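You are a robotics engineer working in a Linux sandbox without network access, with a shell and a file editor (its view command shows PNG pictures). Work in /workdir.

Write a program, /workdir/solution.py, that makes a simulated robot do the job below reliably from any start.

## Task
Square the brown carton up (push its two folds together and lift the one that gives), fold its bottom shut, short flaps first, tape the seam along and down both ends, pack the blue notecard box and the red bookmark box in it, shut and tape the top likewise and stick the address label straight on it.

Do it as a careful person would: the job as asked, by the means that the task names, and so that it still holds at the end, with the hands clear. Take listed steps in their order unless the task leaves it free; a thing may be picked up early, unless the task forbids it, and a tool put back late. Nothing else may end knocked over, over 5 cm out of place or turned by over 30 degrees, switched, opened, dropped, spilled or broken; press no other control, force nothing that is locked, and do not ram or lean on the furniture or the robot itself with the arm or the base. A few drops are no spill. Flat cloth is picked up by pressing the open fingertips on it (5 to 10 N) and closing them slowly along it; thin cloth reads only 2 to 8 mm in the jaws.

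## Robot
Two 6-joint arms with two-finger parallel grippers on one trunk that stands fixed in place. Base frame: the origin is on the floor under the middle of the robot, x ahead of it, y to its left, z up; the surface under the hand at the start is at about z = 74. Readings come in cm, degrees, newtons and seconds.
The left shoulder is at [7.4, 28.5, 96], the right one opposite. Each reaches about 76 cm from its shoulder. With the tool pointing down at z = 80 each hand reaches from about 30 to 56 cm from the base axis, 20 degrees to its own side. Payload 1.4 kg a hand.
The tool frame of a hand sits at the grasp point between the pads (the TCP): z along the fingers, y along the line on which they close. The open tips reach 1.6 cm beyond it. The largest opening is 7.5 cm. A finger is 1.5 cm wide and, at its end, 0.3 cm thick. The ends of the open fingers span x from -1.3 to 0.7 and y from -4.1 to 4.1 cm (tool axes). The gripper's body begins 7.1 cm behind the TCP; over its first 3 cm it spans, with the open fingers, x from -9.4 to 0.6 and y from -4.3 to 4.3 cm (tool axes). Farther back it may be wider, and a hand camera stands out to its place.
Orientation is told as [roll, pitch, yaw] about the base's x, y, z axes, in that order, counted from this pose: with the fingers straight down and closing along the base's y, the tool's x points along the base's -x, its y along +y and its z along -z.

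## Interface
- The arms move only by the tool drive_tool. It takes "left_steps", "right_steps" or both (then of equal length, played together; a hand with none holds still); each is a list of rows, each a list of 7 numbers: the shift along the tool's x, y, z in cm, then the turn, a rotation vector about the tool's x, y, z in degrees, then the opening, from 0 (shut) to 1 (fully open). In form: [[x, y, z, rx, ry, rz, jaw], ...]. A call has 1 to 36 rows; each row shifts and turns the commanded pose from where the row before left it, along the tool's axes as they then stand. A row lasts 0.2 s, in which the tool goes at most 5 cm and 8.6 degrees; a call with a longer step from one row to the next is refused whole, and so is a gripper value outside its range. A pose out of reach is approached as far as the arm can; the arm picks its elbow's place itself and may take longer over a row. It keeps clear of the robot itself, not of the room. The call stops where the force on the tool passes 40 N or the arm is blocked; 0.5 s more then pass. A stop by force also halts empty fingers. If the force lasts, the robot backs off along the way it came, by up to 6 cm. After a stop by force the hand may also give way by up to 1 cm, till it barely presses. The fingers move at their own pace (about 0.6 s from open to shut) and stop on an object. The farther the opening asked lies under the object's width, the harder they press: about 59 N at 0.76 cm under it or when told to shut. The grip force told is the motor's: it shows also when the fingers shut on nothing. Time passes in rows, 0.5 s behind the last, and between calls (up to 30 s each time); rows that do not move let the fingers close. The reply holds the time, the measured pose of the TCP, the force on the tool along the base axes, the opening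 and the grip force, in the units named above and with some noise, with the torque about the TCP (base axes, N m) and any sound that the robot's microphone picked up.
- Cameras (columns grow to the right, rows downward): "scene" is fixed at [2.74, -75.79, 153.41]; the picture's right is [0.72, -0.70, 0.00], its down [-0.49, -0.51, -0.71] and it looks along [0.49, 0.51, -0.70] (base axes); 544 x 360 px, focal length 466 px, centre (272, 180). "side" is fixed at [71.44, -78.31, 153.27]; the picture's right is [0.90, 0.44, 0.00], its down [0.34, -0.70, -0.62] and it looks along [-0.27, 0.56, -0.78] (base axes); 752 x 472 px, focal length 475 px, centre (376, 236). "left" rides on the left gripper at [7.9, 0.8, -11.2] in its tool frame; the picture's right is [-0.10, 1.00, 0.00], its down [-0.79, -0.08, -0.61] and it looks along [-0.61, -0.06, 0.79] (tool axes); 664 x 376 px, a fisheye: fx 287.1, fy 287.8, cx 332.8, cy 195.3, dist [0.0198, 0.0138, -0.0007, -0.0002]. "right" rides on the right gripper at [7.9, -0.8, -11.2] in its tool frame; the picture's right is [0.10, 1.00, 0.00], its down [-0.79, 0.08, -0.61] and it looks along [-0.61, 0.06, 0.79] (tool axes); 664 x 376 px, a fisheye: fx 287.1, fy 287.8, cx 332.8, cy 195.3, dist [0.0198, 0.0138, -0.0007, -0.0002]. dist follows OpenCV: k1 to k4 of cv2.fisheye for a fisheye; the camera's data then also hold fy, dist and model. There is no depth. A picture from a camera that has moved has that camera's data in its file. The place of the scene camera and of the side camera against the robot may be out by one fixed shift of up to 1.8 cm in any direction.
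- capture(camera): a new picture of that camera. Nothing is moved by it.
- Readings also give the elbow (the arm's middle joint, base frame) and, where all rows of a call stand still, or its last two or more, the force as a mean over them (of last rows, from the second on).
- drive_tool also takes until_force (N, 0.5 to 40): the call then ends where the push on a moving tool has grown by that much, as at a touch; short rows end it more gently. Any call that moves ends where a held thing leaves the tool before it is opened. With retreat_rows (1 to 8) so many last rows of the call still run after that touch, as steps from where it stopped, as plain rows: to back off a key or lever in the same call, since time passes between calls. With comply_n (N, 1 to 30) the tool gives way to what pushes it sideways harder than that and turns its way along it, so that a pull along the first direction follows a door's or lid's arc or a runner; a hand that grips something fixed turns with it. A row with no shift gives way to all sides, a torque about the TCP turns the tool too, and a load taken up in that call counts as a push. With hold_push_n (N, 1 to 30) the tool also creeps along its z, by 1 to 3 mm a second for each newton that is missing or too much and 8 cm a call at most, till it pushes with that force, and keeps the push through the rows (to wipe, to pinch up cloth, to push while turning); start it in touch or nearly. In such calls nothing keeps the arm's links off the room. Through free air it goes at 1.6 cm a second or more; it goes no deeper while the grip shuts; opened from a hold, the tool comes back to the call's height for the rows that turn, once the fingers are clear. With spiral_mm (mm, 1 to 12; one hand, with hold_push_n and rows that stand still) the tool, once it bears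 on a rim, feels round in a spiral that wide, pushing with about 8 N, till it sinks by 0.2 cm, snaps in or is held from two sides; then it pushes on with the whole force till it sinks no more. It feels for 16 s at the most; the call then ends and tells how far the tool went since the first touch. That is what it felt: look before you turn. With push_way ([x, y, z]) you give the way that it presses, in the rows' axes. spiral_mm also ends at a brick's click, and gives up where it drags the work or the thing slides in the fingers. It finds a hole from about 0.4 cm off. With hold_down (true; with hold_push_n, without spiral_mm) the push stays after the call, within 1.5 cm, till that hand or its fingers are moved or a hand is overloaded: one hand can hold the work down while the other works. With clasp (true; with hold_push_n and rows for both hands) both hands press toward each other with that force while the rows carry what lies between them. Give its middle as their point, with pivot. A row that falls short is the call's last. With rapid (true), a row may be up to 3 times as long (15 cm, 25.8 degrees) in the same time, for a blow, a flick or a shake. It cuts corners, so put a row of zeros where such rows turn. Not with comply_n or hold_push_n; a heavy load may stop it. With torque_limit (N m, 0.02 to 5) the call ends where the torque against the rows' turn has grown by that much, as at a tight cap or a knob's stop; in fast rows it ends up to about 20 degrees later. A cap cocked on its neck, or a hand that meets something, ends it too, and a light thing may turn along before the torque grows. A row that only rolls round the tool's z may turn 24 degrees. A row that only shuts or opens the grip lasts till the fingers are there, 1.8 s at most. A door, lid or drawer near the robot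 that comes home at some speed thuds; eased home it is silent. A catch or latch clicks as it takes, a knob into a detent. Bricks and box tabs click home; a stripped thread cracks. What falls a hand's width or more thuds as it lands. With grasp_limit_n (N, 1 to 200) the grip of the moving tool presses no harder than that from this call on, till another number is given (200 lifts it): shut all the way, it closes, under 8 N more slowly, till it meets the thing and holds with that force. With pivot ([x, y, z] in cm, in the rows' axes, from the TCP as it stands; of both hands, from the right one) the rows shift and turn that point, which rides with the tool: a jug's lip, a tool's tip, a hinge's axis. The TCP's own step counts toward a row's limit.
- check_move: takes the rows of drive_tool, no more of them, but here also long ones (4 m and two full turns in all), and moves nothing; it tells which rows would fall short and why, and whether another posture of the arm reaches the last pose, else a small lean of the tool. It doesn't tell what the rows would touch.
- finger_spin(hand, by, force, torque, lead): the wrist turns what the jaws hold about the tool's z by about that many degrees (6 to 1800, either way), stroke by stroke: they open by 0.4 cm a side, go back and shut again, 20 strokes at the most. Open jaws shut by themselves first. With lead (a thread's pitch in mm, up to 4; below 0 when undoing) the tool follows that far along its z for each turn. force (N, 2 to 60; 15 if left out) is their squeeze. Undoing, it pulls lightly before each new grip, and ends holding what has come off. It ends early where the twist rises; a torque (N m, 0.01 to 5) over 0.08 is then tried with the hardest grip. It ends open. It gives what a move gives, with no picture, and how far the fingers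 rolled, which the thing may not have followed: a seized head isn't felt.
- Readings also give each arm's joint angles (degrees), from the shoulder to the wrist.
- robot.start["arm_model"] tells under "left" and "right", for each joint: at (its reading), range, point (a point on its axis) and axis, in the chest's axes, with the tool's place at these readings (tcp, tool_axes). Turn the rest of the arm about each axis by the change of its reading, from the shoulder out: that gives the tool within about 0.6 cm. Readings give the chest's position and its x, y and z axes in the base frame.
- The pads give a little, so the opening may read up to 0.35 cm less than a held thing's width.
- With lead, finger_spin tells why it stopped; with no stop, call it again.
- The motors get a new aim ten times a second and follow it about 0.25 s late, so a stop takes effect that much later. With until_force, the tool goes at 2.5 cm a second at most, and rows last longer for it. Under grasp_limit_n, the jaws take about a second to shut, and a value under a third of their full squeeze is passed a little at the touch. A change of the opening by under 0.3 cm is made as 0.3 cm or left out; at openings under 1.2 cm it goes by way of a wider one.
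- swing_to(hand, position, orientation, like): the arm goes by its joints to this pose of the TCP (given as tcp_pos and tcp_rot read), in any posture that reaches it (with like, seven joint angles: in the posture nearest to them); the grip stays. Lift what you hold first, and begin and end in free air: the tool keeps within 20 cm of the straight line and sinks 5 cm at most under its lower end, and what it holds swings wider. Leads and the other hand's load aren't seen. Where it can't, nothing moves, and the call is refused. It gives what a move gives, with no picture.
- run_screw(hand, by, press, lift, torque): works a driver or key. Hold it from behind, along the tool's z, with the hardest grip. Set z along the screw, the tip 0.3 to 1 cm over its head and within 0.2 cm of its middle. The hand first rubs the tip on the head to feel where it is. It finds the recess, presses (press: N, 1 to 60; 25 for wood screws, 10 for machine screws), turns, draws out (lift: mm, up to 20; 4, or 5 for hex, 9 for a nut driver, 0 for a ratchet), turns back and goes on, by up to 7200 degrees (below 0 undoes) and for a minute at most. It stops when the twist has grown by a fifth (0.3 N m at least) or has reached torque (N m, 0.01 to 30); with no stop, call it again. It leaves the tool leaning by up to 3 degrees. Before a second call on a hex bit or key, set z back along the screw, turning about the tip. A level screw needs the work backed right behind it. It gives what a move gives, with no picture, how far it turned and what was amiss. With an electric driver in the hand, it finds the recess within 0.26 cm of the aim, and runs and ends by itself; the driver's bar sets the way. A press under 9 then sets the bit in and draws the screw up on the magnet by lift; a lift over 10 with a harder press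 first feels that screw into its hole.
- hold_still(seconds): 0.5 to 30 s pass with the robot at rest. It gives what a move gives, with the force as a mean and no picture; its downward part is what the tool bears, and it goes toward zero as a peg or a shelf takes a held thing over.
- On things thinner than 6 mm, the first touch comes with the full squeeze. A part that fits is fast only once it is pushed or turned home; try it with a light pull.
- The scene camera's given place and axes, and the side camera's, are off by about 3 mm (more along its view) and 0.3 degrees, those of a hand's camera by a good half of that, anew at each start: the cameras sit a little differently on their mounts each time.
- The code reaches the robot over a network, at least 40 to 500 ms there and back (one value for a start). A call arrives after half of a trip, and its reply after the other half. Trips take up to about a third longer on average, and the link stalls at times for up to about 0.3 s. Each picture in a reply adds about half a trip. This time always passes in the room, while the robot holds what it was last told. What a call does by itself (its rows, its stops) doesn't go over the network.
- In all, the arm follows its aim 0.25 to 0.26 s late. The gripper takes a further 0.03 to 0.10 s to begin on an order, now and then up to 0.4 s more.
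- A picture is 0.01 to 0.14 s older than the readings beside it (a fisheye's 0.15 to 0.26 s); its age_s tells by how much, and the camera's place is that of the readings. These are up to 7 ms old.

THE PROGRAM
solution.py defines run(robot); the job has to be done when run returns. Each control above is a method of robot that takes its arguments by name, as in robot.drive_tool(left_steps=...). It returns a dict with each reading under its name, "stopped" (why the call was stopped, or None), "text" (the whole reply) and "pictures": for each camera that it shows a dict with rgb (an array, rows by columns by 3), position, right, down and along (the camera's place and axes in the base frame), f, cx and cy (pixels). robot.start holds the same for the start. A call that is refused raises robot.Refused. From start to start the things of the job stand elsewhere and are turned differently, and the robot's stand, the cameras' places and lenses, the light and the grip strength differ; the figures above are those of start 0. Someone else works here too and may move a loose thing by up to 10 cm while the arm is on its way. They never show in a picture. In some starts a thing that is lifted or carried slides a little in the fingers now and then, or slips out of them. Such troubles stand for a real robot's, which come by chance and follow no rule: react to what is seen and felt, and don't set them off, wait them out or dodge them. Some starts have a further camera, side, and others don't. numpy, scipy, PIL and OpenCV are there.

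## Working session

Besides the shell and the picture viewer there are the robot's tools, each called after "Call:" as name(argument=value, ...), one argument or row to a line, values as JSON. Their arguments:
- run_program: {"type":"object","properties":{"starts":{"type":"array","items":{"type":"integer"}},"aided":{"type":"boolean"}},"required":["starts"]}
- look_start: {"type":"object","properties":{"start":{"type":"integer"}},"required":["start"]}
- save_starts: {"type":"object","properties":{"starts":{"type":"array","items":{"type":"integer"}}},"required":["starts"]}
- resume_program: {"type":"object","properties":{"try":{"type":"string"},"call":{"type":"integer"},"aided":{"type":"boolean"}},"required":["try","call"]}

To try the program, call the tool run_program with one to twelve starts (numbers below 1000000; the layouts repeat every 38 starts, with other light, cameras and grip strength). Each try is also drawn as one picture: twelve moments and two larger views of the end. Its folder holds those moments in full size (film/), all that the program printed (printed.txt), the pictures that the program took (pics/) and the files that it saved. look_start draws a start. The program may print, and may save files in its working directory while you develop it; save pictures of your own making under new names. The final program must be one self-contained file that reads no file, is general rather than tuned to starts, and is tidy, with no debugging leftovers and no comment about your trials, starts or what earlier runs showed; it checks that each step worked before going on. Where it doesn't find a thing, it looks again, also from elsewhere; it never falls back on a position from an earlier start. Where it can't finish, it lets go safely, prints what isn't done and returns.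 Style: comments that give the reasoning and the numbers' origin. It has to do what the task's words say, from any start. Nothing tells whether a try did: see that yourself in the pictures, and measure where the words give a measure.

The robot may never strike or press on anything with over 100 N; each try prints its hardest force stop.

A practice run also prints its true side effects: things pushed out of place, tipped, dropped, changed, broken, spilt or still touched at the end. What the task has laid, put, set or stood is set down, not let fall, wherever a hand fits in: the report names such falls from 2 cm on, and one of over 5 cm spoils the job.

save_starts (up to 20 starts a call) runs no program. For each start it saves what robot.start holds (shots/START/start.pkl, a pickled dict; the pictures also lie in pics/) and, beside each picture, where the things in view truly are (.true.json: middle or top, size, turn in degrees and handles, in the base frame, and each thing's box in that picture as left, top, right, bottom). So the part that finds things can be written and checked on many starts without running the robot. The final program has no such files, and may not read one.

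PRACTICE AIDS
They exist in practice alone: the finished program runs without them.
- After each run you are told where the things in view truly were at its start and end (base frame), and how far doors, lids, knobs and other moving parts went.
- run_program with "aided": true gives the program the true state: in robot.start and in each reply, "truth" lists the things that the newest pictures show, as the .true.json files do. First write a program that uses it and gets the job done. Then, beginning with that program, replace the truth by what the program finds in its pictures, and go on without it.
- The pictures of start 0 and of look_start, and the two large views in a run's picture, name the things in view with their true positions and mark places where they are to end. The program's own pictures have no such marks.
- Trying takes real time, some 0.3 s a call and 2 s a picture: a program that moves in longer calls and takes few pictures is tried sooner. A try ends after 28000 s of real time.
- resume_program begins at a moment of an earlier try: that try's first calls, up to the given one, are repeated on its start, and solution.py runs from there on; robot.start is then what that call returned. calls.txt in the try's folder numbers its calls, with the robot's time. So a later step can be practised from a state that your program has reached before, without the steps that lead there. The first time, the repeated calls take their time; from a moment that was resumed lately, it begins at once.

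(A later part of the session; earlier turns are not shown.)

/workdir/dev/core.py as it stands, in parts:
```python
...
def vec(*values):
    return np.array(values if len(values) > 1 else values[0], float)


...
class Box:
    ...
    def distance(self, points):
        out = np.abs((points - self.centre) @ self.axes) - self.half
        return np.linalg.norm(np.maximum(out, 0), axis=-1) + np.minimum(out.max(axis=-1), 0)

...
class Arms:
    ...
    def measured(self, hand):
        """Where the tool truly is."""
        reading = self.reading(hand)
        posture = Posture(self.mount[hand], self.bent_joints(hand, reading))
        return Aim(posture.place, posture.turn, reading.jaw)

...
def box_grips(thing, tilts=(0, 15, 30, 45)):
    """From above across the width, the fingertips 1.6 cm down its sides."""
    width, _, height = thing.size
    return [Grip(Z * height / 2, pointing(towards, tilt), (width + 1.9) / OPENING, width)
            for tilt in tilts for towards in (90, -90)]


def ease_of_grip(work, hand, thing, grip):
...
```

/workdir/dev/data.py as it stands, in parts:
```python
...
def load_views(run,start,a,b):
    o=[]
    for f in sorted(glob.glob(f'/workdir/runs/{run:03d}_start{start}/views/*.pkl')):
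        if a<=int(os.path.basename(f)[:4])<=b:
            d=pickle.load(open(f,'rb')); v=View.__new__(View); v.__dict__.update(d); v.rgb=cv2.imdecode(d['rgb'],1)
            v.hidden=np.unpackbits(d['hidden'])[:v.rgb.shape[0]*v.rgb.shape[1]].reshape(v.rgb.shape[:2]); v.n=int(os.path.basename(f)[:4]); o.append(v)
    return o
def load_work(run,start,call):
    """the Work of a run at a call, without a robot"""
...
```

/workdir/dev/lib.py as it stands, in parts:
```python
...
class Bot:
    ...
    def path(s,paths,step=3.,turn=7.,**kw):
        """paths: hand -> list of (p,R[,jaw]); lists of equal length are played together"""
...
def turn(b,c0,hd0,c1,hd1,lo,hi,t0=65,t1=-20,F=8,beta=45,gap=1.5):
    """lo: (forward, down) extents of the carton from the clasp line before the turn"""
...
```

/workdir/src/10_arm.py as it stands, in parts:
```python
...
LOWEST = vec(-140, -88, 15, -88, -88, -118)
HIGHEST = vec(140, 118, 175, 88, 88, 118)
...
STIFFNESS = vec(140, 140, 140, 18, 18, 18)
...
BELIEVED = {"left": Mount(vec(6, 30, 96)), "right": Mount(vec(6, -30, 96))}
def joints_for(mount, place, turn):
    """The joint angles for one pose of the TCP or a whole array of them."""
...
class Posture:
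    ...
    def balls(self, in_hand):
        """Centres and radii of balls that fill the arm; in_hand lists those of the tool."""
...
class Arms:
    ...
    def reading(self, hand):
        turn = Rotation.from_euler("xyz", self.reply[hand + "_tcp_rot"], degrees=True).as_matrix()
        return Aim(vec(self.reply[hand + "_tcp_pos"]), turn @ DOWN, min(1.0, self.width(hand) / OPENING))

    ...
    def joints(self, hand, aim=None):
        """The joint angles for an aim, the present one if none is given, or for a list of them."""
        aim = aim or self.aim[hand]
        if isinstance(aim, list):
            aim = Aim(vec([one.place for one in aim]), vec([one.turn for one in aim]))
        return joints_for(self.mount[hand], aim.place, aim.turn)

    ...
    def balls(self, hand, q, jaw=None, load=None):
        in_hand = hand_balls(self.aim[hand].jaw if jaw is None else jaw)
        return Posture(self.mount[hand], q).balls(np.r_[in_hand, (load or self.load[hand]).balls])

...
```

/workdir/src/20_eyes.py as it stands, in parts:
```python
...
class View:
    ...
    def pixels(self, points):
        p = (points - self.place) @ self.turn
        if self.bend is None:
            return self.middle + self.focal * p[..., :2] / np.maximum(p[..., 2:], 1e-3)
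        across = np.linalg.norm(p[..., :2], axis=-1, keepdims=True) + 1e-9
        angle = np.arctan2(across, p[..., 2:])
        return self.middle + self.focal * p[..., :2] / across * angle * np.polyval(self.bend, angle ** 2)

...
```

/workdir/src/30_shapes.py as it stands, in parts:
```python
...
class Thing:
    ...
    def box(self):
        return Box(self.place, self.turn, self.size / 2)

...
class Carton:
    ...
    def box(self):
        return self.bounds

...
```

```bash
cd /workdir; cat src/10_arm.py | sed -n 150,398p
```

```text
    def backed(self, by):
        return Aim(self.place - by * self.turn[:, 2], self.turn, self.jaw)

    def lifted(self, by):
        """Open fingers leave a thing upwards, unless one of them is under it."""
        return self.shifted(by * Z) if abs(self.turn[2, 1]) < 0.4 else self.backed(by)

    def towards(self, other, k):
        return Aim(self.place + k * (other.place - self.place),
                   self.turn @ turned(k * turn_of(self.turn.T @ other.turn)),
                   other.jaw, self.force + k * (other.force - self.force), other.contact)

    @property
    def tip(self):
        return self.place + self.turn @ TIP


def tips_at(point, turn, jaw=None, force=(0, 0, 0)):
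    return Aim(point - turn @ TIP, turn, jaw, vec(force))


@dataclass
class Load:
    """What a hand carries, in its tool frame."""
    weight: float = 0.0
    centre: np.ndarray = field(default_factory=lambda: np.zeros(3))
    balls: np.ndarray = field(default_factory=lambda: np.zeros((0, 4)))


class Arms:
    """Moves the arms to absolute poses, allowing for their softness and keeping clear of things."""

    def __init__(self, robot):
        self.robot = robot
        self.reply = robot.start
        self.mount = dict(BELIEVED)
        self.load = {hand: Load() for hand in HANDS}
        self.command = {hand: self.reading(hand) for hand in HANDS}
        self.aim = {hand: self.measured(hand) for hand in HANDS}
        self.random = np.random.default_rng(0)
        self.heard = ""
        # Hands whose command is known only roughly, as the robot has cut their rows short.
        self.adrift = set()

    def reading(self, hand):
        turn = Rotation.from_euler("xyz", self.reply[hand + "_tcp_rot"], degrees=True).as_matrix()
        return Aim(vec(self.reply[hand + "_tcp_pos"]), turn @ DOWN, min(1.0, self.width(hand) / OPENING))

    def bent_joints(self, hand, reading):
        """The joint angles behind a reading, with what they give unseen under weight and load."""
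        q, commanded = (joints_for(BELIEVED[hand], a.place, a.turn) for a in (reading, self.command[hand]))
        return q + Posture(BELIEVED[hand], q).sag() + UNREAD_GIVE * (q - commanded)

    def measured(self, hand):
        """Where the tool truly is."""
        reading = self.reading(hand)
        posture = Posture(self.mount[hand], self.bent_joints(hand, reading))
        return Aim(posture.place, posture.turn, reading.jaw)

    def width(self, hand):
        return max(0.0, self.reply[hand + "_grip_width"])

    def joints(self, hand, aim=None):
        """The joint angles for an aim, the present one if none is given, or for a list of them."""
        aim = aim or self.aim[hand]
        if isinstance(aim, list):
            aim = Aim(vec([one.place for one in aim]), vec([one.turn for one in aim]))
        return joints_for(self.mount[hand], aim.place, aim.turn)

    def command_for(self, hand, aim, load=None):
        """The joints are springs: to exert a force, command them that far beyond the pose."""
        q = self.joints(hand, aim)
        # A joint that stops a few degrees short does less harm than a move that is given up halfway.
        if slack(q) < -7:
            raise Failed(f"the {hand} hand cannot reach {aim.place.round()}")
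        posture, load = Posture(self.mount[hand], q), load or self.load[hand]
        torque = posture.torques(aim.force, aim.place + aim.turn @ aim.contact)
        torque += posture.torques(load.weight * Z, aim.place + aim.turn @ load.centre)
        q = q - posture.sag() + (1 + UNREAD_GIVE) * torque / STIFFNESS
        posture = Posture(BELIEVED[hand], np.clip(q, LOWEST + 1.5, HIGHEST - 1.5))
        return Aim(posture.place, posture.turn, aim.jaw)

    def move(self, step=2.0, turn=6.0, options=None, **ways):
        """Run through lists of aims, one list a hand, together; False if the robot stopped early."""
        ways = {hand: way if isinstance(way, list) else [way] for hand, way in ways.items()}
        rows = {hand: [] for hand in ways}
        last = {hand: (self.aim[hand], self.command[hand]) for hand in ways}
        for aims in zip(*ways.values()):
            new, count = {}, 1
            for hand, aim in zip(ways, aims):
                aim = replace(aim, jaw=last[hand][0].jaw) if aim.jaw is None else aim
                new[hand] = (aim, self.command_for(hand, aim))
                before, after = last[hand][1], new[hand][1]
                count = max(count, np.linalg.norm(after.place - before.place) / step,
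                            np.linalg.norm(turn_of(before.turn.T @ after.turn)) / turn)
            count = int(np.ceil(count - 1e-6))
            for hand in ways:
                rows[hand] += [tuple(a.towards(b, k / count) for a, b in zip(last[hand], new[hand]))
                               for k in range(1, count + 1)]
            last = new
        for first in range(0, len(rows[hand]), 36):
            pressing = {other: aim for other, aim in self.aim.items() if other not in ways and aim.force.any()}
            if self.send({hand: r[first:first + 36] for hand, r in rows.items()}, options or {}):
                continue
            stop = self.reply["stopped"] or ""
            if "left the tool" not in stop:
                return False
            if any(self.load[hand].weight for hand in ways if hand in stop or len(ways) == 1):
                raise Slipped(stop)
            # The robot also says so when card that lay between open fingers moves away.
            row = re.search(r"row (\d+)", stop)
            done = min(first + (int(row[1]) if row else 36), len(rows[hand]) - 1)
            ways = {hand: [aim for aim, _ in r[done:]] for hand, r in rows.items()}
            return self.move(step, turn, options, **ways, **{h: [aim] * len(ways[hand]) for h, aim in pressing.items()})
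        return True

    def send(self, rows, options):
        steps = {}
        for hand, pairs in rows.items():
            steps[hand + "_steps"] = []
            for aim, command in pairs:
                before = self.command[hand]
                row = [*((command.place - before.place) @ before.turn),
                       *turn_of(before.turn.T @ command.turn), command.jaw]
                steps[hand + "_steps"].append([float(v) for v in row])
                self.aim[hand], self.command[hand] = aim, command
        self.reply = self.robot.drive_tool(**steps, **options)
        self.heard += str(self.reply.get("heard") or "")
        self.adrift |= {hand for hand in rows if any(key.startswith(hand + " hand out of reach") for key in self.reply)}
        if self.reply["stopped"]:
            # After a stop the robot counts its rows from where the tools stand.
            self.adrift = set(HANDS)
            for hand in HANDS:
                self.command[hand] = replace(self.reading(hand), jaw=self.aim[hand].jaw)
                self.aim[hand] = replace(self.measured(hand), jaw=self.aim[hand].jaw)
        return not self.reply["stopped"]

    def anchor(self, hand):
        """Rows are relative, so an error in the command would stay. In free air, give it absolutely."""
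        command = self.command[hand]
        angles = Rotation.from_matrix(command.turn @ DOWN).as_euler("xyz", degrees=True)
        with suppress(self.robot.Refused):
            self.reply = self.robot.swing_to(hand=hand, position=command.place.tolist(), orientation=angles.tolist(),
                                             like=self.reply[hand + "_joint angles"])
            self.adrift.discard(hand)

    def grip(self, hand, jaw, **options):
        """Open or shut the jaws and return what they then hold."""
        self.move(options=options, **{hand: replace(self.aim[hand], jaw=jaw)})
        return self.width(hand)

    def balls(self, hand, q, jaw=None, load=None):
        in_hand = hand_balls(self.aim[hand].jaw if jaw is None else jaw)
        return Posture(self.mount[hand], q).balls(np.r_[in_hand, (load or self.load[hand]).balls])

    def commanded_balls(self, hand, way, load=None):
        """The arm along a way as the robot sees it when it keeps its arms apart: at its commands."""
        commands = [self.command_for(hand, aim, load) for aim in way]
        q = joints_for(BELIEVED[hand], vec([one.place for one in commands]), vec([one.turn for one in commands]))
        return Posture(BELIEVED[hand], q).balls(hand_balls(0))

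    def gaps(self, hand, q, boxes, jaw=None):
        """The gaps between that arm, at joint angles q, and the trunk, the boxes and its twin."""
        balls, other = self.balls(hand, q, jaw), other_than(hand)
        return np.r_[gaps_to(balls, boxes), [gap_between(balls, self.balls(other, self.joints(other)))]]

    def clearance(self, hand, q, boxes, jaw=None):
        return self.gaps(hand, q, boxes, jaw).min(axis=0)

    def ease(self, boxes, touched=(), loads=None, **ways):
        """The room in cm that the ways would leave; 4 degrees of a joint or 0.5 cm of reach count as 1.

        The fingers and their load may meet the touched boxes, and the hand come 2 cm closer to them.
        """
        room, balls = np.inf, []
        for hand, way in ways.items():
            way = way if isinstance(way, list) else [way]
            q = self.joints(hand, way)
            unreached = (UPPER_ARM + FOREARM) * (1 - cos((q[:, 2].min() - ELBOW_SET) / 2))
            room = min(room, slack(q).min() / 4, 2 * unreached)
            if room < 0:
                return room - 5
            centres, radii = self.balls(hand, q, max(aim.jaw or 0 for aim in way), (loads or {}).get(hand))
            balls.append((centres, radii))
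            room = min(room, gaps_to(balls[-1], boxes).min(),
                       gaps_to((centres[:, :ABOVE_FINGERS], radii[:ABOVE_FINGERS] - 2), touched).min())
        return min(room, gap_between(*balls).min()) if len(balls) == 2 else room

    def route(self, hand, goal, boxes, jaw, margin):
        """Joint-space corners of a short way to the goal that keeps the margin, or None."""
        start = self.joints(hand)
        lever = vec(1, 1, 0.8, 0.5, 0.45, 0.3)
        ends = [(q, self.gaps(hand, q, boxes, jaw)[:, None] - 0.3) for q in (start, goal)]

        def length(a, b):
            return np.linalg.norm((a - b) * lever, axis=-1)

        def free(a, b):
            q = np.linspace(a, b, int(length(a, b) / 2.5) + 2)
            # Close to its ends the way may pass each thing as closely as they do.
            need = np.min([gaps + 0.12 * length(q, end) for end, gaps in ends], axis=0)
            return (self.gaps(hand, q, boxes, jaw) >= np.minimum(need, margin)).all()

        if free(start, goal):
            return [start, goal]
        for spread in (15, 30, 45):
            mix = self.random.uniform(-0.1, 1.1, (400, 1))
            via = start + mix * (goal - start) + self.random.normal(0, spread, (400, 6))
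            via = via[slack(via) > 6]
            via = via[self.clearance(hand, via, boxes, jaw) > margin]
            via = via[np.argsort(length(via, start) + length(via, goal))][:70]
            near, far = [], []
            for q in via:
                from_start, to_goal = free(start, q), free(q, goal)
                if from_start and to_goal:
                    return [start, q, goal]
                near += [q] * bool(from_start)
                far += [q] * bool(to_goal)
            pairs = sorted(((a, b) for a in near for b in far),
                           key=lambda p: length(start, p[0]) + length(*p) + length(p[1], goal))
            for a, b in pairs[:80]:
                if free(a, b):
                    return [start, a, b, goal]
        return None

    def travel(self, hand, aim, boxes):
        """Go through free air to the aim."""
        goal = self.joints(hand, aim)
        if slack(goal) < 0:
            raise Failed(f"the {hand} hand cannot reach {aim.place.round()}")
        jaw = self.aim[hand].jaw if aim.jaw is None else aim.jaw
        widest = max(jaw, self.aim[hand].jaw)
        for _ in range(3):
            # The tool cuts corners and trails its command by up to 2 cm in a quick move.
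            corners = self.route(hand, goal, boxes, widest, 3) or self.route(hand, goal, boxes, widest, 1)
            if corners is None:
                break
            q = np.concatenate([np.linspace(a, b, 2 * int(np.abs(a - b).max() / 4) + 3)[1:]
                                for a, b in zip(corners, corners[1:])])
            # A row for every 4 degrees of a joint, and close to things for every 2.
            kept = (np.arange(len(q)) % 2 == 1) | (self.clearance(hand, q, boxes, widest) < 4.5)
            posture = Posture(self.mount[hand], q[kept])
            if self.move(step=4.5, turn=8.4, **{hand: [Aim(p, t, jaw) for p, t in zip(posture.place, posture.turn)]}):
                if hand in self.adrift or np.linalg.norm(self.measured(hand).place - aim.place) > 1.5:
                    self.anchor(hand)
                return
        raise Failed(f"the {hand} hand finds no free way to {aim.place.round()}")
```

```bash
cd /workdir; cat > /tmp/b.py <<'E'
import sys; sys.path.insert(0,'/workdir/dev')
from plan import *
V=load_views(98,42,79,80); w=load_work(98,42,80); m=w.arms.measured('left')
o=[]
for v in V:
    im=np.clip(v.rgb.astype(float)*1.8,0,255).astype('u1')
    P=[m.place+m.turn@vec(0,y,1.6) for y in(-3.63,3.63)]
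    px=v.pixels(vec(P)) if hasattr(v,'pixels') else None
    print([n for n in dir(v) if not n.startswith('_')])
    o.append(im)
a=o[0][100:376,180:520]; b=o[1]
cv2.imwrite('v/a.png',np.hstack([cv2.resize(a,None,fx=2,fy=2)[:540],cv2.resize(b[60:195,150:300],None,fx=4,fy=4)])[...,::-1])
E
python3 /tmp/b.py; sed -n 1,98p src/20_eyes.py
```

```text
['bend', 'camera', 'focal', 'hidden', 'hide', 'joints', 'middle', 'n', 'pixels', 'place', 'rgb', 'sample', 'table_light', 'table_tint', 'turn']
['bend', 'camera', 'focal', 'hidden', 'hide', 'joints', 'middle', 'n', 'pixels', 'place', 'rgb', 'sample', 'table_light', 'table_tint', 'turn']

# ---------------------------------------------------------------- the cameras

class View:
    """A picture with its camera's place, axes (right, down, along) and lens."""

    def __init__(self, camera, picture):
        self.camera = camera
        self.rgb = picture["rgb"]
        self.place = vec(picture["position"])
        self.turn = Rotation.from_matrix(np.c_[picture["right"], picture["down"], picture["along"]]).as_matrix()
        self.focal = vec(picture["f"], picture.get("fy", picture["f"]))
        self.middle = vec(picture["cx"], picture["cy"])
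        self.bend = [*picture["dist"][::-1], 1] if picture.get("model") == "fisheye" else None
        # Pixels that show the robot itself or what it holds.
        self.hidden = np.zeros(self.rgb.shape[:2], np.uint8)
        self.joints = None
        self.table_tint, self.table_light = np.zeros(3), 4.6

    def pixels(self, points):
        p = (points - self.place) @ self.turn
        if self.bend is None:
            return self.middle + self.focal * p[..., :2] / np.maximum(p[..., 2:], 1e-3)
        across = np.linalg.norm(p[..., :2], axis=-1, keepdims=True) + 1e-9
        angle = np.arctan2(across, p[..., 2:])
        return self.middle + self.focal * p[..., :2] / across * angle * np.polyval(self.bend, angle ** 2)

    def sample(self, points):
        """The colours seen at a grid of points, and where the view of them is free."""
        at = self.pixels(points).astype(np.float32)
        colours = cv2.remap(self.rgb.astype(np.float32), at, None, cv2.INTER_LINEAR)
        free = cv2.remap(1 - self.hidden.astype(np.float32), at, None, cv2.INTER_LINEAR) > 0.99
        rays = points - self.place
        # A fisheye's picture ends in a black rim some 62 degrees off its axis.
        return colours, free & (rays @ self.turn[:, 2] > cos(60) * np.linalg.norm(rays, axis=-1))

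    def hide(self, centres, radii):
        around = np.arange(0, 360, 24)[:, None]
        for centre, radius in zip(centres, radii):
            ray = centre - self.place
            far = np.linalg.norm(ray)
            if far > radius + 0.3 and ray @ self.turn[:, 2] > 0:
                a, b, _ = axes(ray, self.turn[:, 0] + 1e-3).T
                rim = centre + (a * cos(around) + b * sin(around)) * radius / np.sqrt(1 - (radius / far) ** 2)
                cv2.fillPoly(self.hidden, [np.clip(self.pixels(rim), -3000, 3000).astype(np.int32)], 1)


# The robot's mast and its head, as balls (x, y, z, radius): they may stand before a fixed camera.
MAST = vec([(-6, 0, z, 4.5) for z in range(95, 150, 5)] + [(-2, y, 155, 7.5) for y in (-8, -3, 3, 8)])


class Eyes:
    """Takes pictures and puts their cameras where they truly are."""

    def __init__(self, robot, arms):
        self.robot, self.arms = robot, arms
        pictures = robot.start["pictures"]
        self.fixed = [camera for camera in ("scene", "side") if camera in pictures]
        # Each camera's place and axes, as told and as found: in its tool's frame, or else the room's.
        self.told = {}
        for camera in (*HANDS, *self.fixed):
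            view = View(camera, pictures.get(camera) or robot.capture(camera=camera)["pictures"][camera])
            tool = arms.reading(camera) if camera in HANDS else Aim(np.zeros(3), np.eye(3))
            self.told[camera] = ((view.place - tool.place) @ tool.turn, tool.turn.T @ view.turn)
        self.seat = dict(self.told)

    def take(self, camera):
        view = View(camera, self.robot.capture(camera=camera)["pictures"][camera])
        if camera in HANDS:
            place, turn = self.told[camera]
            turn = view.turn @ turn.T
            view.joints = self.arms.bent_joints(camera, Aim(view.place - turn @ place, turn))
        self.locate(view)
        for hand in HANDS:
            own = hand == camera
            joints = view.joints if own else self.arms.joints(hand, self.arms.measured(hand))
            centres, radii = self.arms.balls(hand, joints, self.arms.reading(hand).jaw)
            view.hide(centres, radii + (0.35 if own else 1.2))
        view.hide(MAST[:, :3], MAST[:, 3])
        table_in(view)
        return view

    def locate(self, view):
        view.place, view.turn = self.seat[view.camera]
        if view.camera in HANDS:
            tool = Posture(self.arms.mount[view.camera], view.joints)
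            view.place, view.turn = tool.place + tool.turn @ view.place, tool.turn @ view.turn


def tint_and_light(colours):
    """Log colour split into a part that shade does not change and the brightness."""
    logs = np.log(colours + 6)
    light = logs.mean(axis=-1)
    return logs - light[..., None], light


# ---------------------------------------------------------------- calibration
```

View /workdir/v/a.png

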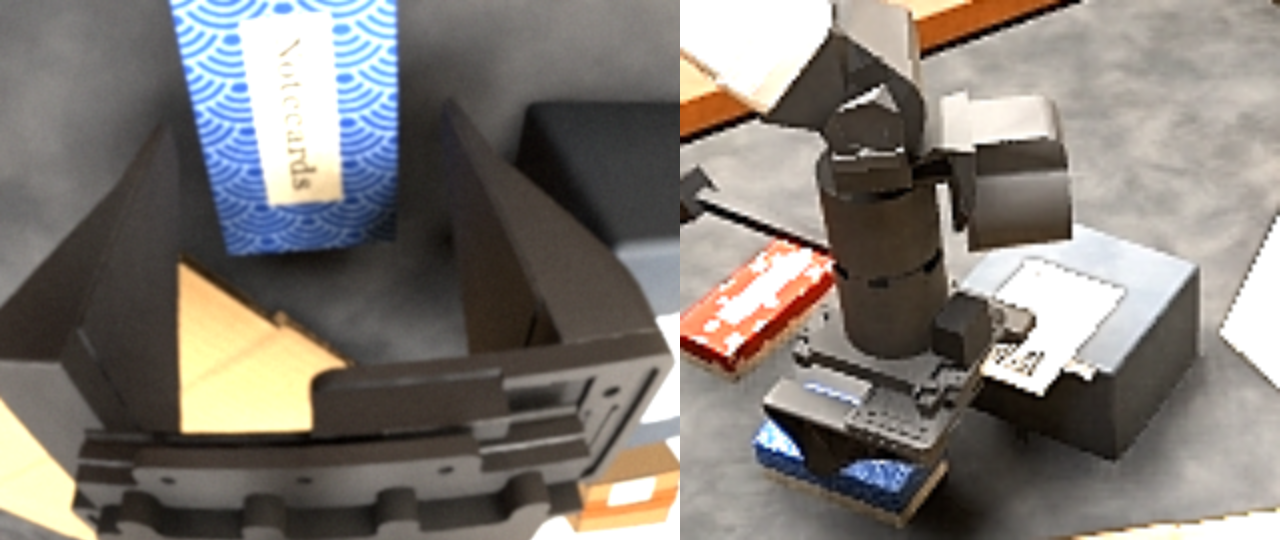

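```bash
cd /workdir; cat > /tmp/a.py <<'E'
import sys; sys.path.insert(0,'/workdir/dev')
from plan import *
for n in (76,77,81,82):
    w=load_work(98,42,n); a=w.arms; c=a.command['left']; q=np.array(a.reply['left_joint angles']); 
    r=a.reading('left'); qq=joints_for(BELIEVED['left'],r.place,r.turn); qc=joints_for(BELIEVED['left'],c.place,c.turn)
    print(n,q,qq.round(1),'tau',((qc-qq)*STIFFNESS).round(0))
w=load_work(98,42,77); a=w.arms; m=a.measured('left'); c,r=a.balls('left',a.joints('left',m),.97)
for n,t in w.things.items():
    g=t.box().distance(c)-r; print(n,t.place,round(t.yaw),g.min().round(1),g.argmin(),c[g.argmin()],r[g.argmin()])
print(w.T['label feeder'], w.off)
print(LOWEST,HIGHEST)
t=w.things['blue notecard box']
for g in box_grips(t): print(ease_of_grip(w,'left',t,g))
E
python3 /tmp/a.py | sed 's/np.float64//g'; sed -n 60,140p src/10_arm.py; sed -n 245,275p src/30_shapes.py
```

```text
76 [ 23.5  43.5   0.   80.7  57.   87.2 -33.6] [-23.5  43.6  80.6  57.   -2.8  33.5] tau [-2. 68. -7.  0. -0.  8.]
77 [ 23.6  46.8   0.   83.4  51.   87.7 -33.5] [-23.6  47.   83.1  51.1  -2.3  33.4] tau [  3. 272. 139. -46. -10.   9.]
81 [ 23.7  47.2   0.   83.1  50.8  87.6 -33.4] [-23.8  47.3  82.9  50.9  -2.5  33.4] tau [ 27. 225. 171. -42.  -7.  11.]
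82 [ 23.9  47.1   0.   82.6  51.5  87.7 -33.1] [-23.9  47.3  82.4  51.6  -2.4  33.1] tau [ 18.   1.  61. -11.  -1.   4.]
leaflet [84.39 -6.38 83.76] 2 21.2 33 [48.16 15.51 82.13] 1.3
tape gun [ 39.  -55.   76.9] 30 48.5 18 [45.6   7.7  87.65] 1.9
blue notecard box [43.75 15.89 75.6 ] 31 0.6 24 [40.81 13.79 78.14] 0.7
red bookmark box [45.22 31.44 75.3 ] 113 10.5 30 [47.26 17.77 78.24] 0.7
label [55.01 14.01 81.5 ] 119 0.3 33 [48.16 15.51 82.13] 1.3
carton [ 45.71 -12.98  74.61] 68 5.8 24 [40.81 13.79 78.14] 0.7
label feeder [58.08 15.69 77.75] 29 1.3 31 [47.58 17.5  79.94] 1.1
{'name': 'label feeder', 'centre': [57.6, 15.2, 77.7], 'size': [12.0, 11.8, 7.5], 'yaw': -62.0, 'tilt': 0, 'foot_top_z': [74.0, 81.5]} [0.7  0.36 0.  ]
[-140.  -88.   15.  -88.  -88. -118.] [140. 118. 175.  88.  88. 118.]
-8.534755130801479
1.564601861668991
-9.839641135269261
2.6834264522251674
-11.426243726076805
3.1848214038344627
-13.221404710950807
3.3177021671484335
        out = ahead * cos(a[0]) + left * sin(a[0])
        side = cross(up, out)

        def in_plane(from_up):
            return out * sin(from_up) + up * cos(from_up)

        self.root = mount.place
        self.shoulder = mount.place + 2 * out
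        self.elbow = self.shoulder + UPPER_ARM * in_plane(a[1])
        self.forearm_root = self.elbow + 6 * in_plane(a[1] + a[2] - 90)
        self.knuckle = self.elbow + FOREARM * in_plane(a[1] + a[2] - ELBOW_SET)
        link = in_plane(a[1] + a[2] + a[3])
        self.front = in_plane(a[1] + a[2] + a[3] - 90)
        self.wrist = self.knuckle + WRIST_LINK * link
        z = link * cos(a[4]) + side * sin(a[4])
        x = -self.front * cos(a[5]) - cross(z, self.front) * sin(a[5])
        self.turn = np.stack([x, cross(z, x), z], axis=-1)
        self.place = self.wrist + self.turn @ TCP_FROM_WRIST
        self.joint_axes = (up, side, side, side, self.front, z)

    def torques(self, force, point):
        pivots = (self.root, self.shoulder, self.elbow, self.knuckle, self.wrist, self.wrist)
        return vec([axis @ cross(point - pivot, force) for axis, pivot in zip(self.joint_axes, pivots)])

    def sag(self):
        """How far the arm's own weight turns each joint without its reading showing it."""
        weights = ((13, (self.shoulder + self.elbow) / 2, 2), (12, (self.elbow + self.knuckle) / 2, 3),
                   (4, self.wrist, 4), (10, self.wrist + self.turn @ vec(1, 0, 5), 6))
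        torque = sum(self.torques(-weight * Z, point) * (np.arange(6) < joints)
                     for weight, point, joints in weights)
        return UNREAD_GIVE * torque / STIFFNESS

    def balls(self, in_hand):
        """Centres and radii of balls that fill the arm; in_hand lists those of the tool."""
        links = [(self.shoulder + (self.elbow - self.shoulder) * k, 4.5) for k in (0.3, 0.55, 0.8, 1)]
        links += [(self.forearm_root + (self.knuckle - self.forearm_root) * k, 3.8)
                  for k in np.linspace(0, 1, 6)]
        links += [(self.wrist + 6 * self.front, 4.3), (self.knuckle + 4 * self.front, 3)]
        held = self.place[..., None, :] + in_hand[:, :3] @ np.swapaxes(self.turn, -1, -2)
        centres = np.concatenate([np.stack([c for c, _ in links], axis=-2), held], axis=-2)
        return centres, np.r_[[r for _, r in links], in_hand[:, 3]]


@lru_cache
def hand_balls(jaw):
    """The gripper as balls (x, y, z, radius in the tool frame): wedge fingers, body, camera."""
    gap = jaw * OPENING / 2
    balls = [(-4.46, 0, z, 3.2) for z in (-11, -14, -17)]
    balls += [(2, 0, -12.5, 1), (4.5, 0, -12.5, 1), (8.3, 0, -12.6, 2.1)]
    balls += [(x, y, -8.6, 1.9) for x in (-7.9, -4.4, -0.9) for y in (-2.8, 2.8)]
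    for s in (-1, 1):
        balls += [(-0.2, s * (gap + 0.15), 0.9, 0.7), (-0.6, s * (gap + 0.3), -0.8, 1.1)]
        balls += [(x, s * (0.8 * gap + 0.5), -3, 1.3) for x in (-0.6, -2.6)]
        balls += [(x, s * (0.6 * gap + 0.9), -5.6, 1.5) for x in (-0.8, -4.4)]
    return vec(balls)


# So many of an arm's balls come before those of the fingers.
ABOVE_FINGERS = 24


def gaps_to(balls, boxes):
    """The gap to each part of the trunk and to each box."""
    centres, radii = balls
    # The first two balls, next to the shoulder, always lie close to the trunk.
    gaps = [(box.distance(centres[..., 2:, :]) - radii[2:]).min(axis=-1) for box in TRUNK]
    return vec(gaps + [(box.distance(centres) - radii).min(axis=-1) for box in boxes])


def gap_between(first, second):
    apart = np.linalg.norm(first[0][..., None, :] - second[0][..., None, :, :], axis=-1)
    return (apart - first[1][:, None] - second[1]).min(axis=(-1, -2))


def other_than(hand):
    return HANDS[hand == "left"]


@dataclass
class Aim:
    """A pose for the TCP, the jaws' opening, and a force to exert through a point in the tool's frame."""


def lying_carton(place, yaw, corner):
    """The tube on one of its long walls."""
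    d = level(yaw)
    return Carton(vec(*place[:2], TABLE + CARD / 2 + WIDTH / 2 * sin(corner)), np.c_[d, Z, cross(d, Z)], corner)


def standing_carton(place, yaw, on_flaps):
    """The tube on end: on its open flaps, or on its shut bottom."""
    if on_flaps:
        return Carton(vec(*place[:2], TABLE + CREASE[2] + FLAP[2]), turned(Z * yaw))
    return Carton(vec(*place[:2], TABLE + CREASE[2] + CARD / 2), turned(Z * yaw), lower=SHUT)


SHUT = np.full(4, 90.0)
# Two layers of card with a little air between them.
FLAT = 3.5
GOODS = (brick("blue notecard box", "blue", (5.4, 9.6, 3.2)), brick("red bookmark box", "red", (4.6, 12, 2.6)))
LABEL = brick("label", "white", (6.4, 9.6, 0.02), height=7.5)
FEEDER = brick("label feeder", None, (12, 11.8, 7.5))
# The leaflet leans back on a stand; its white lower margin is what is looked for.
LEAFLET_FOOT = brick("leaflet", "white", (1.5, 42, 1.5))
ROLL = vec(3.75, 0.85, 0)
# The roll, the handle, the tape on its way to the roller, and the plate that carries them.
GUN = Thing("tape gun", "gun", vec(30.7, 12.5, 5.8),
            [drum(*ROLL[:2], (-2.35, 2.45), 5.4), block((-15.25, -3), (-2.8, -0.6), (-1.75, 1.75)),
             vec([(*xy, z) for xy in ((8.6, 3.2), (13.3, -5.7), (13.6, -5.6)) for z in (-2.35, 2.45)]),
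             vec((-4, 2.7, -2.8), (7.5, 2.7, -2.8), (12, -3.7, -2.8), (-4, -3, -2.8))], Z * (TABLE + 2.9))
# What the roll looks like from above, however the gun lies: at least this patch.
ANY_ROLL = Thing(GUN.name, "gun", vec(9, 9, 2), [drum(0, 0, (-1, 1), 4.5)], Z * (TABLE + 4.3))
```

```bash
cd /workdir; ./lg 98:49 | tail -22 | cut -c1-170; ./lg 98:53 | sed -n '/=12/,$p' | cut -c1-170;  for s in 40 44 47 51 67; do ./lg 98:$s | grep -v " seen \[.*m[01]\.[0-9][0-9] " | cut -c1-150; done
```

```text
 #131 seen [38.8 -12.3 81.2] hd81 c77 [0 0 0 0] m0.99 | [38.5 -12.2 81.5] hd81 sh78
 =3@131
 #148 seen [41.1 -12.2 86.2] hd128 c110 [0 0 0 0] m0.98 | [41.1 -12.3 86.1] hd128 sh70 B:0,-0,0,-8 T:0,-0,1,0
 =4@148
 #191 seen [39.8 -12.4 86.2] hd128 c91 [83 90 -1 -8] m0.97 | [39.9 -12.4 86.1] hd128 sh88 B:79,79,-0,-6 T:0,-0,0,1
 =5@191
 #221 seen [38.4 -12.4 86.2] hd124 c93 [86 86 47 48] m0.93 | [38.4 -12.5 86.1] hd124 sh87 B:89,89,49,48 T:0,-0,1,0
 =6@221
 #287 seen [35.9 -8.7 86.2] hd127 c93 [90 90 90 90] m1.00 | [36.0 -8.8 86.1] hd127 sh87 T:0,-0,1,1
 #361 seen [34.6 -5.8 86.2] hd128 c93 [90 90 90 90] m0.99 | [34.6 -5.7 86.1] hd129 sh87 T:0,0,-0,-2
 #437 seen [29.6 1.3 86.2] hd118 c92 [90 90 90 90] m0.98 | [29.7 1.5 85.8] hd116 sh87 T:-0,-2,1,1
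Trying again: the tape does not stick
 #486 SHORT right hand out of reach, approached as far as the arm can row 11 (row 11: the arm would meet the other arm; short by 0.6 cm and 1.0 degrees)
 #487 SHORT right hand out of reach, approached as far as the arm can row 1 (row 1: the arm would meet the other arm; short by 0.9 cm and 3.0 degrees)
 #488 SHORT right hand out of reach, approached as far as the arm can row 1 (row 1: the arm would meet the other arm; short by 0.8 cm and 2.0 degrees)
 #489 SHORT right hand out of reach, approached as far as the arm can row 1 (row 1: the arm would meet the other arm; short by 0.9 cm and 0 degrees)
 #499 STOP stopped in row 36 (right hand): the arm was blocked (hand on something outside); the commanded pose is now the measured one
 #517 seen [23.6 21.7 86.2] hd85 c95 [90 90 90 90] m0.85 | [24.2 21.7 85.0] hd90 sh87 T:8,-1,-1,1
Trying again: the right hand cannot reach [ 24 29 112]
Trying again: the right hand cannot reach [ 24 29 112]
Not done 7 taping the bottom: the right hand cannot reach [ 24 29 112] #537
> label [-12.7 -36.9 -3.5] turn-76.0 tilt0 z[81.4, 81.6]
 =12@408
 #438 seen [44.6 -17.4 79.0] hd131 c89 [84 86 44 46] m0.90 | [44.6 -17.4 79.0] hd130 sh88 T:88,88,47,47
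 =13@438
 #502 seen [44.6 -17.5 79.0] hd130 c88 [90 90 90 90] m1.00 | [44.6 -17.4 79.0] hd130 sh88 T:90,90,90,90
 =14@511
Trying again: the label is not in the left hand
Trying again: the label is not to be seen
Trying again: the label is not to be seen
Not done 15 sticking the label on: the label is not to be seen #725
> label [63.8 -11.8 12.0] turn6.7 tilt63 z[85.6, 96.4]
--- 098_start40
offset [0.4 0 0]
 =0@56 =1@74 =2@74
 #96 STOP stopped in row 4 (right hand): the force on the tool passed its limit at 40 N (the readings are from after the stop); the commanded pose is 
 =3@112
 =4@130
 =5@174
 =6@206
 #326 SHORT right hand out of reach, approached as far as the arm can row 2 (row 2: the arm would meet the robot's body; short by 0.7 cm and 0 degrees
 #412 SHORT right hand out of reach, approached as far as the arm can row 3 (row 3: the arm would meet the robot's body; short by 1.0 cm and 0 degrees
 =7@471
 =8@501
 =9@519 =10@540 =11@560
 =12@604
 =13@634
 =14@712 =15@737 =16@753
 #767 STOP stopped in row 12 (right hand): the held thing left the tool; the commanded pose is now the measured one
Trying again: stopped in row 12 (right hand): the held thing left the tool; the commanded pose is now the measured one
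 =17@809
 =18@824
> label [1.0 3.6 5.0] turn-1.0 tilt0 z[83.9, 84.0]
--- 098_start44
offset [-0.6 -0.4 0]
 =0@56 =1@74 =2@92
 =3@128
 =4@146
 =5@190
 =6@221
 =7@300
 =8@330
 =9@347
 #363 STOP stopped in row 9 (left hand): the held thing left the tool; the commanded pose is now the measured one
Trying again: stopped in row 9 (left hand): the held thing left the tool; the commanded pose is now the measured one
 =10@409 =11@431
 =12@475
 =13@506
 =14@586 =15@610 =16@626 =17@644
 =18@659
> label [0.8 3.4 5.0] turn-0.2 tilt0 z[83.9, 84.0]
--- 098_start47
no side camera
offset [-0.5 0.1 0]
 =0@55 =1@71 =2@103
 =3@136
 =4@153
 =5@195
 =6@224
 =7@370
 =8@397
 =9@414 =10@433 =11@451
 =12@495
 =13@525
 =14@596 =15@619 =16@635 =17@651
 =18@664
> label [0.8 3.4 5.0] turn0.1 tilt0 z[83.9, 84.0]
--- 098_start51
offset [0.2 0.1 0]
 =0@56 =1@56 =2@92
 #161 STOP stopped in row 13 (left hand): the arm was blocked (hand on something outside); the commanded pose is now the measured one
 #162 STOP stopped in row 11 (left hand): the force on the tool passed its limit at 41 N (the readings are from after the stop); the commanded pose is
 #163 STOP stopped in row 10 (left hand): the force on the tool passed its limit at 40 N (the readings are from after the stop); the commanded pose is
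 #164 STOP stopped in row 14 (left hand): the force on the tool passed its limit at 43 N (the readings are from after the stop); the commanded pose is
Looking again: the folds do not give
Trying again: the carton does not stay open
Looking again: there is no room to square the carton up
Looking again: there is no room to square the carton up
Trying again: the carton does not stay open
 #462 SHORT right hand out of reach, approached as far as the arm can row 9 (row 9: the arm would meet the robot's body; short by 0.6 cm and 2.0 degre
 =3@477
 =4@508
 =5@552
 =6@583
 =7@683
Trying again: the right hand finds no free way to [ 29 -23 104]
 =8@712
 =9@729 =10@752 =11@774
 =12@819
 =13@850
 =14@1087
 =15@1127 =16@1143 =17@1161
 =18@1176
> label [1.6 3.8 5.0] turn0.7 tilt0 z[83.9, 84.0]
--- 098_start67
offset [-0.2 0.2 0]
 =0@56 =1@74 =2@92
 #103 SHORT right hand out of reach, approached as far as the arm can row 1 (row 1: the arm would meet the robot's body; short by 0.4 cm and 0 degrees
 #114 SHORT right hand out of reach, approached as far as the arm can row 8 (row 8: the arm would meet the other arm; short by 0.7 cm and 0 degrees)
 #115 SHORT right hand out of reach, approached as far as the arm can row 1 (row 1: the arm would meet the other arm; short by 0.7 cm and 0 degrees)
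 =3@153
 =4@184
 =5@228
 =6@256
 #456 SHORT right hand out of reach, approached as far as the arm can row 3 (row 3: the arm would meet the robot's body; short by 0.9 cm and 0 degrees
 #457 SHORT right hand out of reach, approached as far as the arm can row 2 (row 2: the arm would meet the robot's body; short by 0.3 cm and 0 degrees
 =7@495
 =8@526
 =9@544
 #557 STOP stopped in row 6 (left hand): the held thing left the tool; the commanded pose is now the measured one
Trying again: stopped in row 6 (left hand): the held thing left the tool; the commanded pose is now the measured one
 =10@602 =11@622
 =12@667
 =13@698
 =14@801
 =15@840 =16@856 =17@874
 =18@889
> label [0.8 3.5 5.0] turn0.5 tilt0 z[84.0, 84.0]
```

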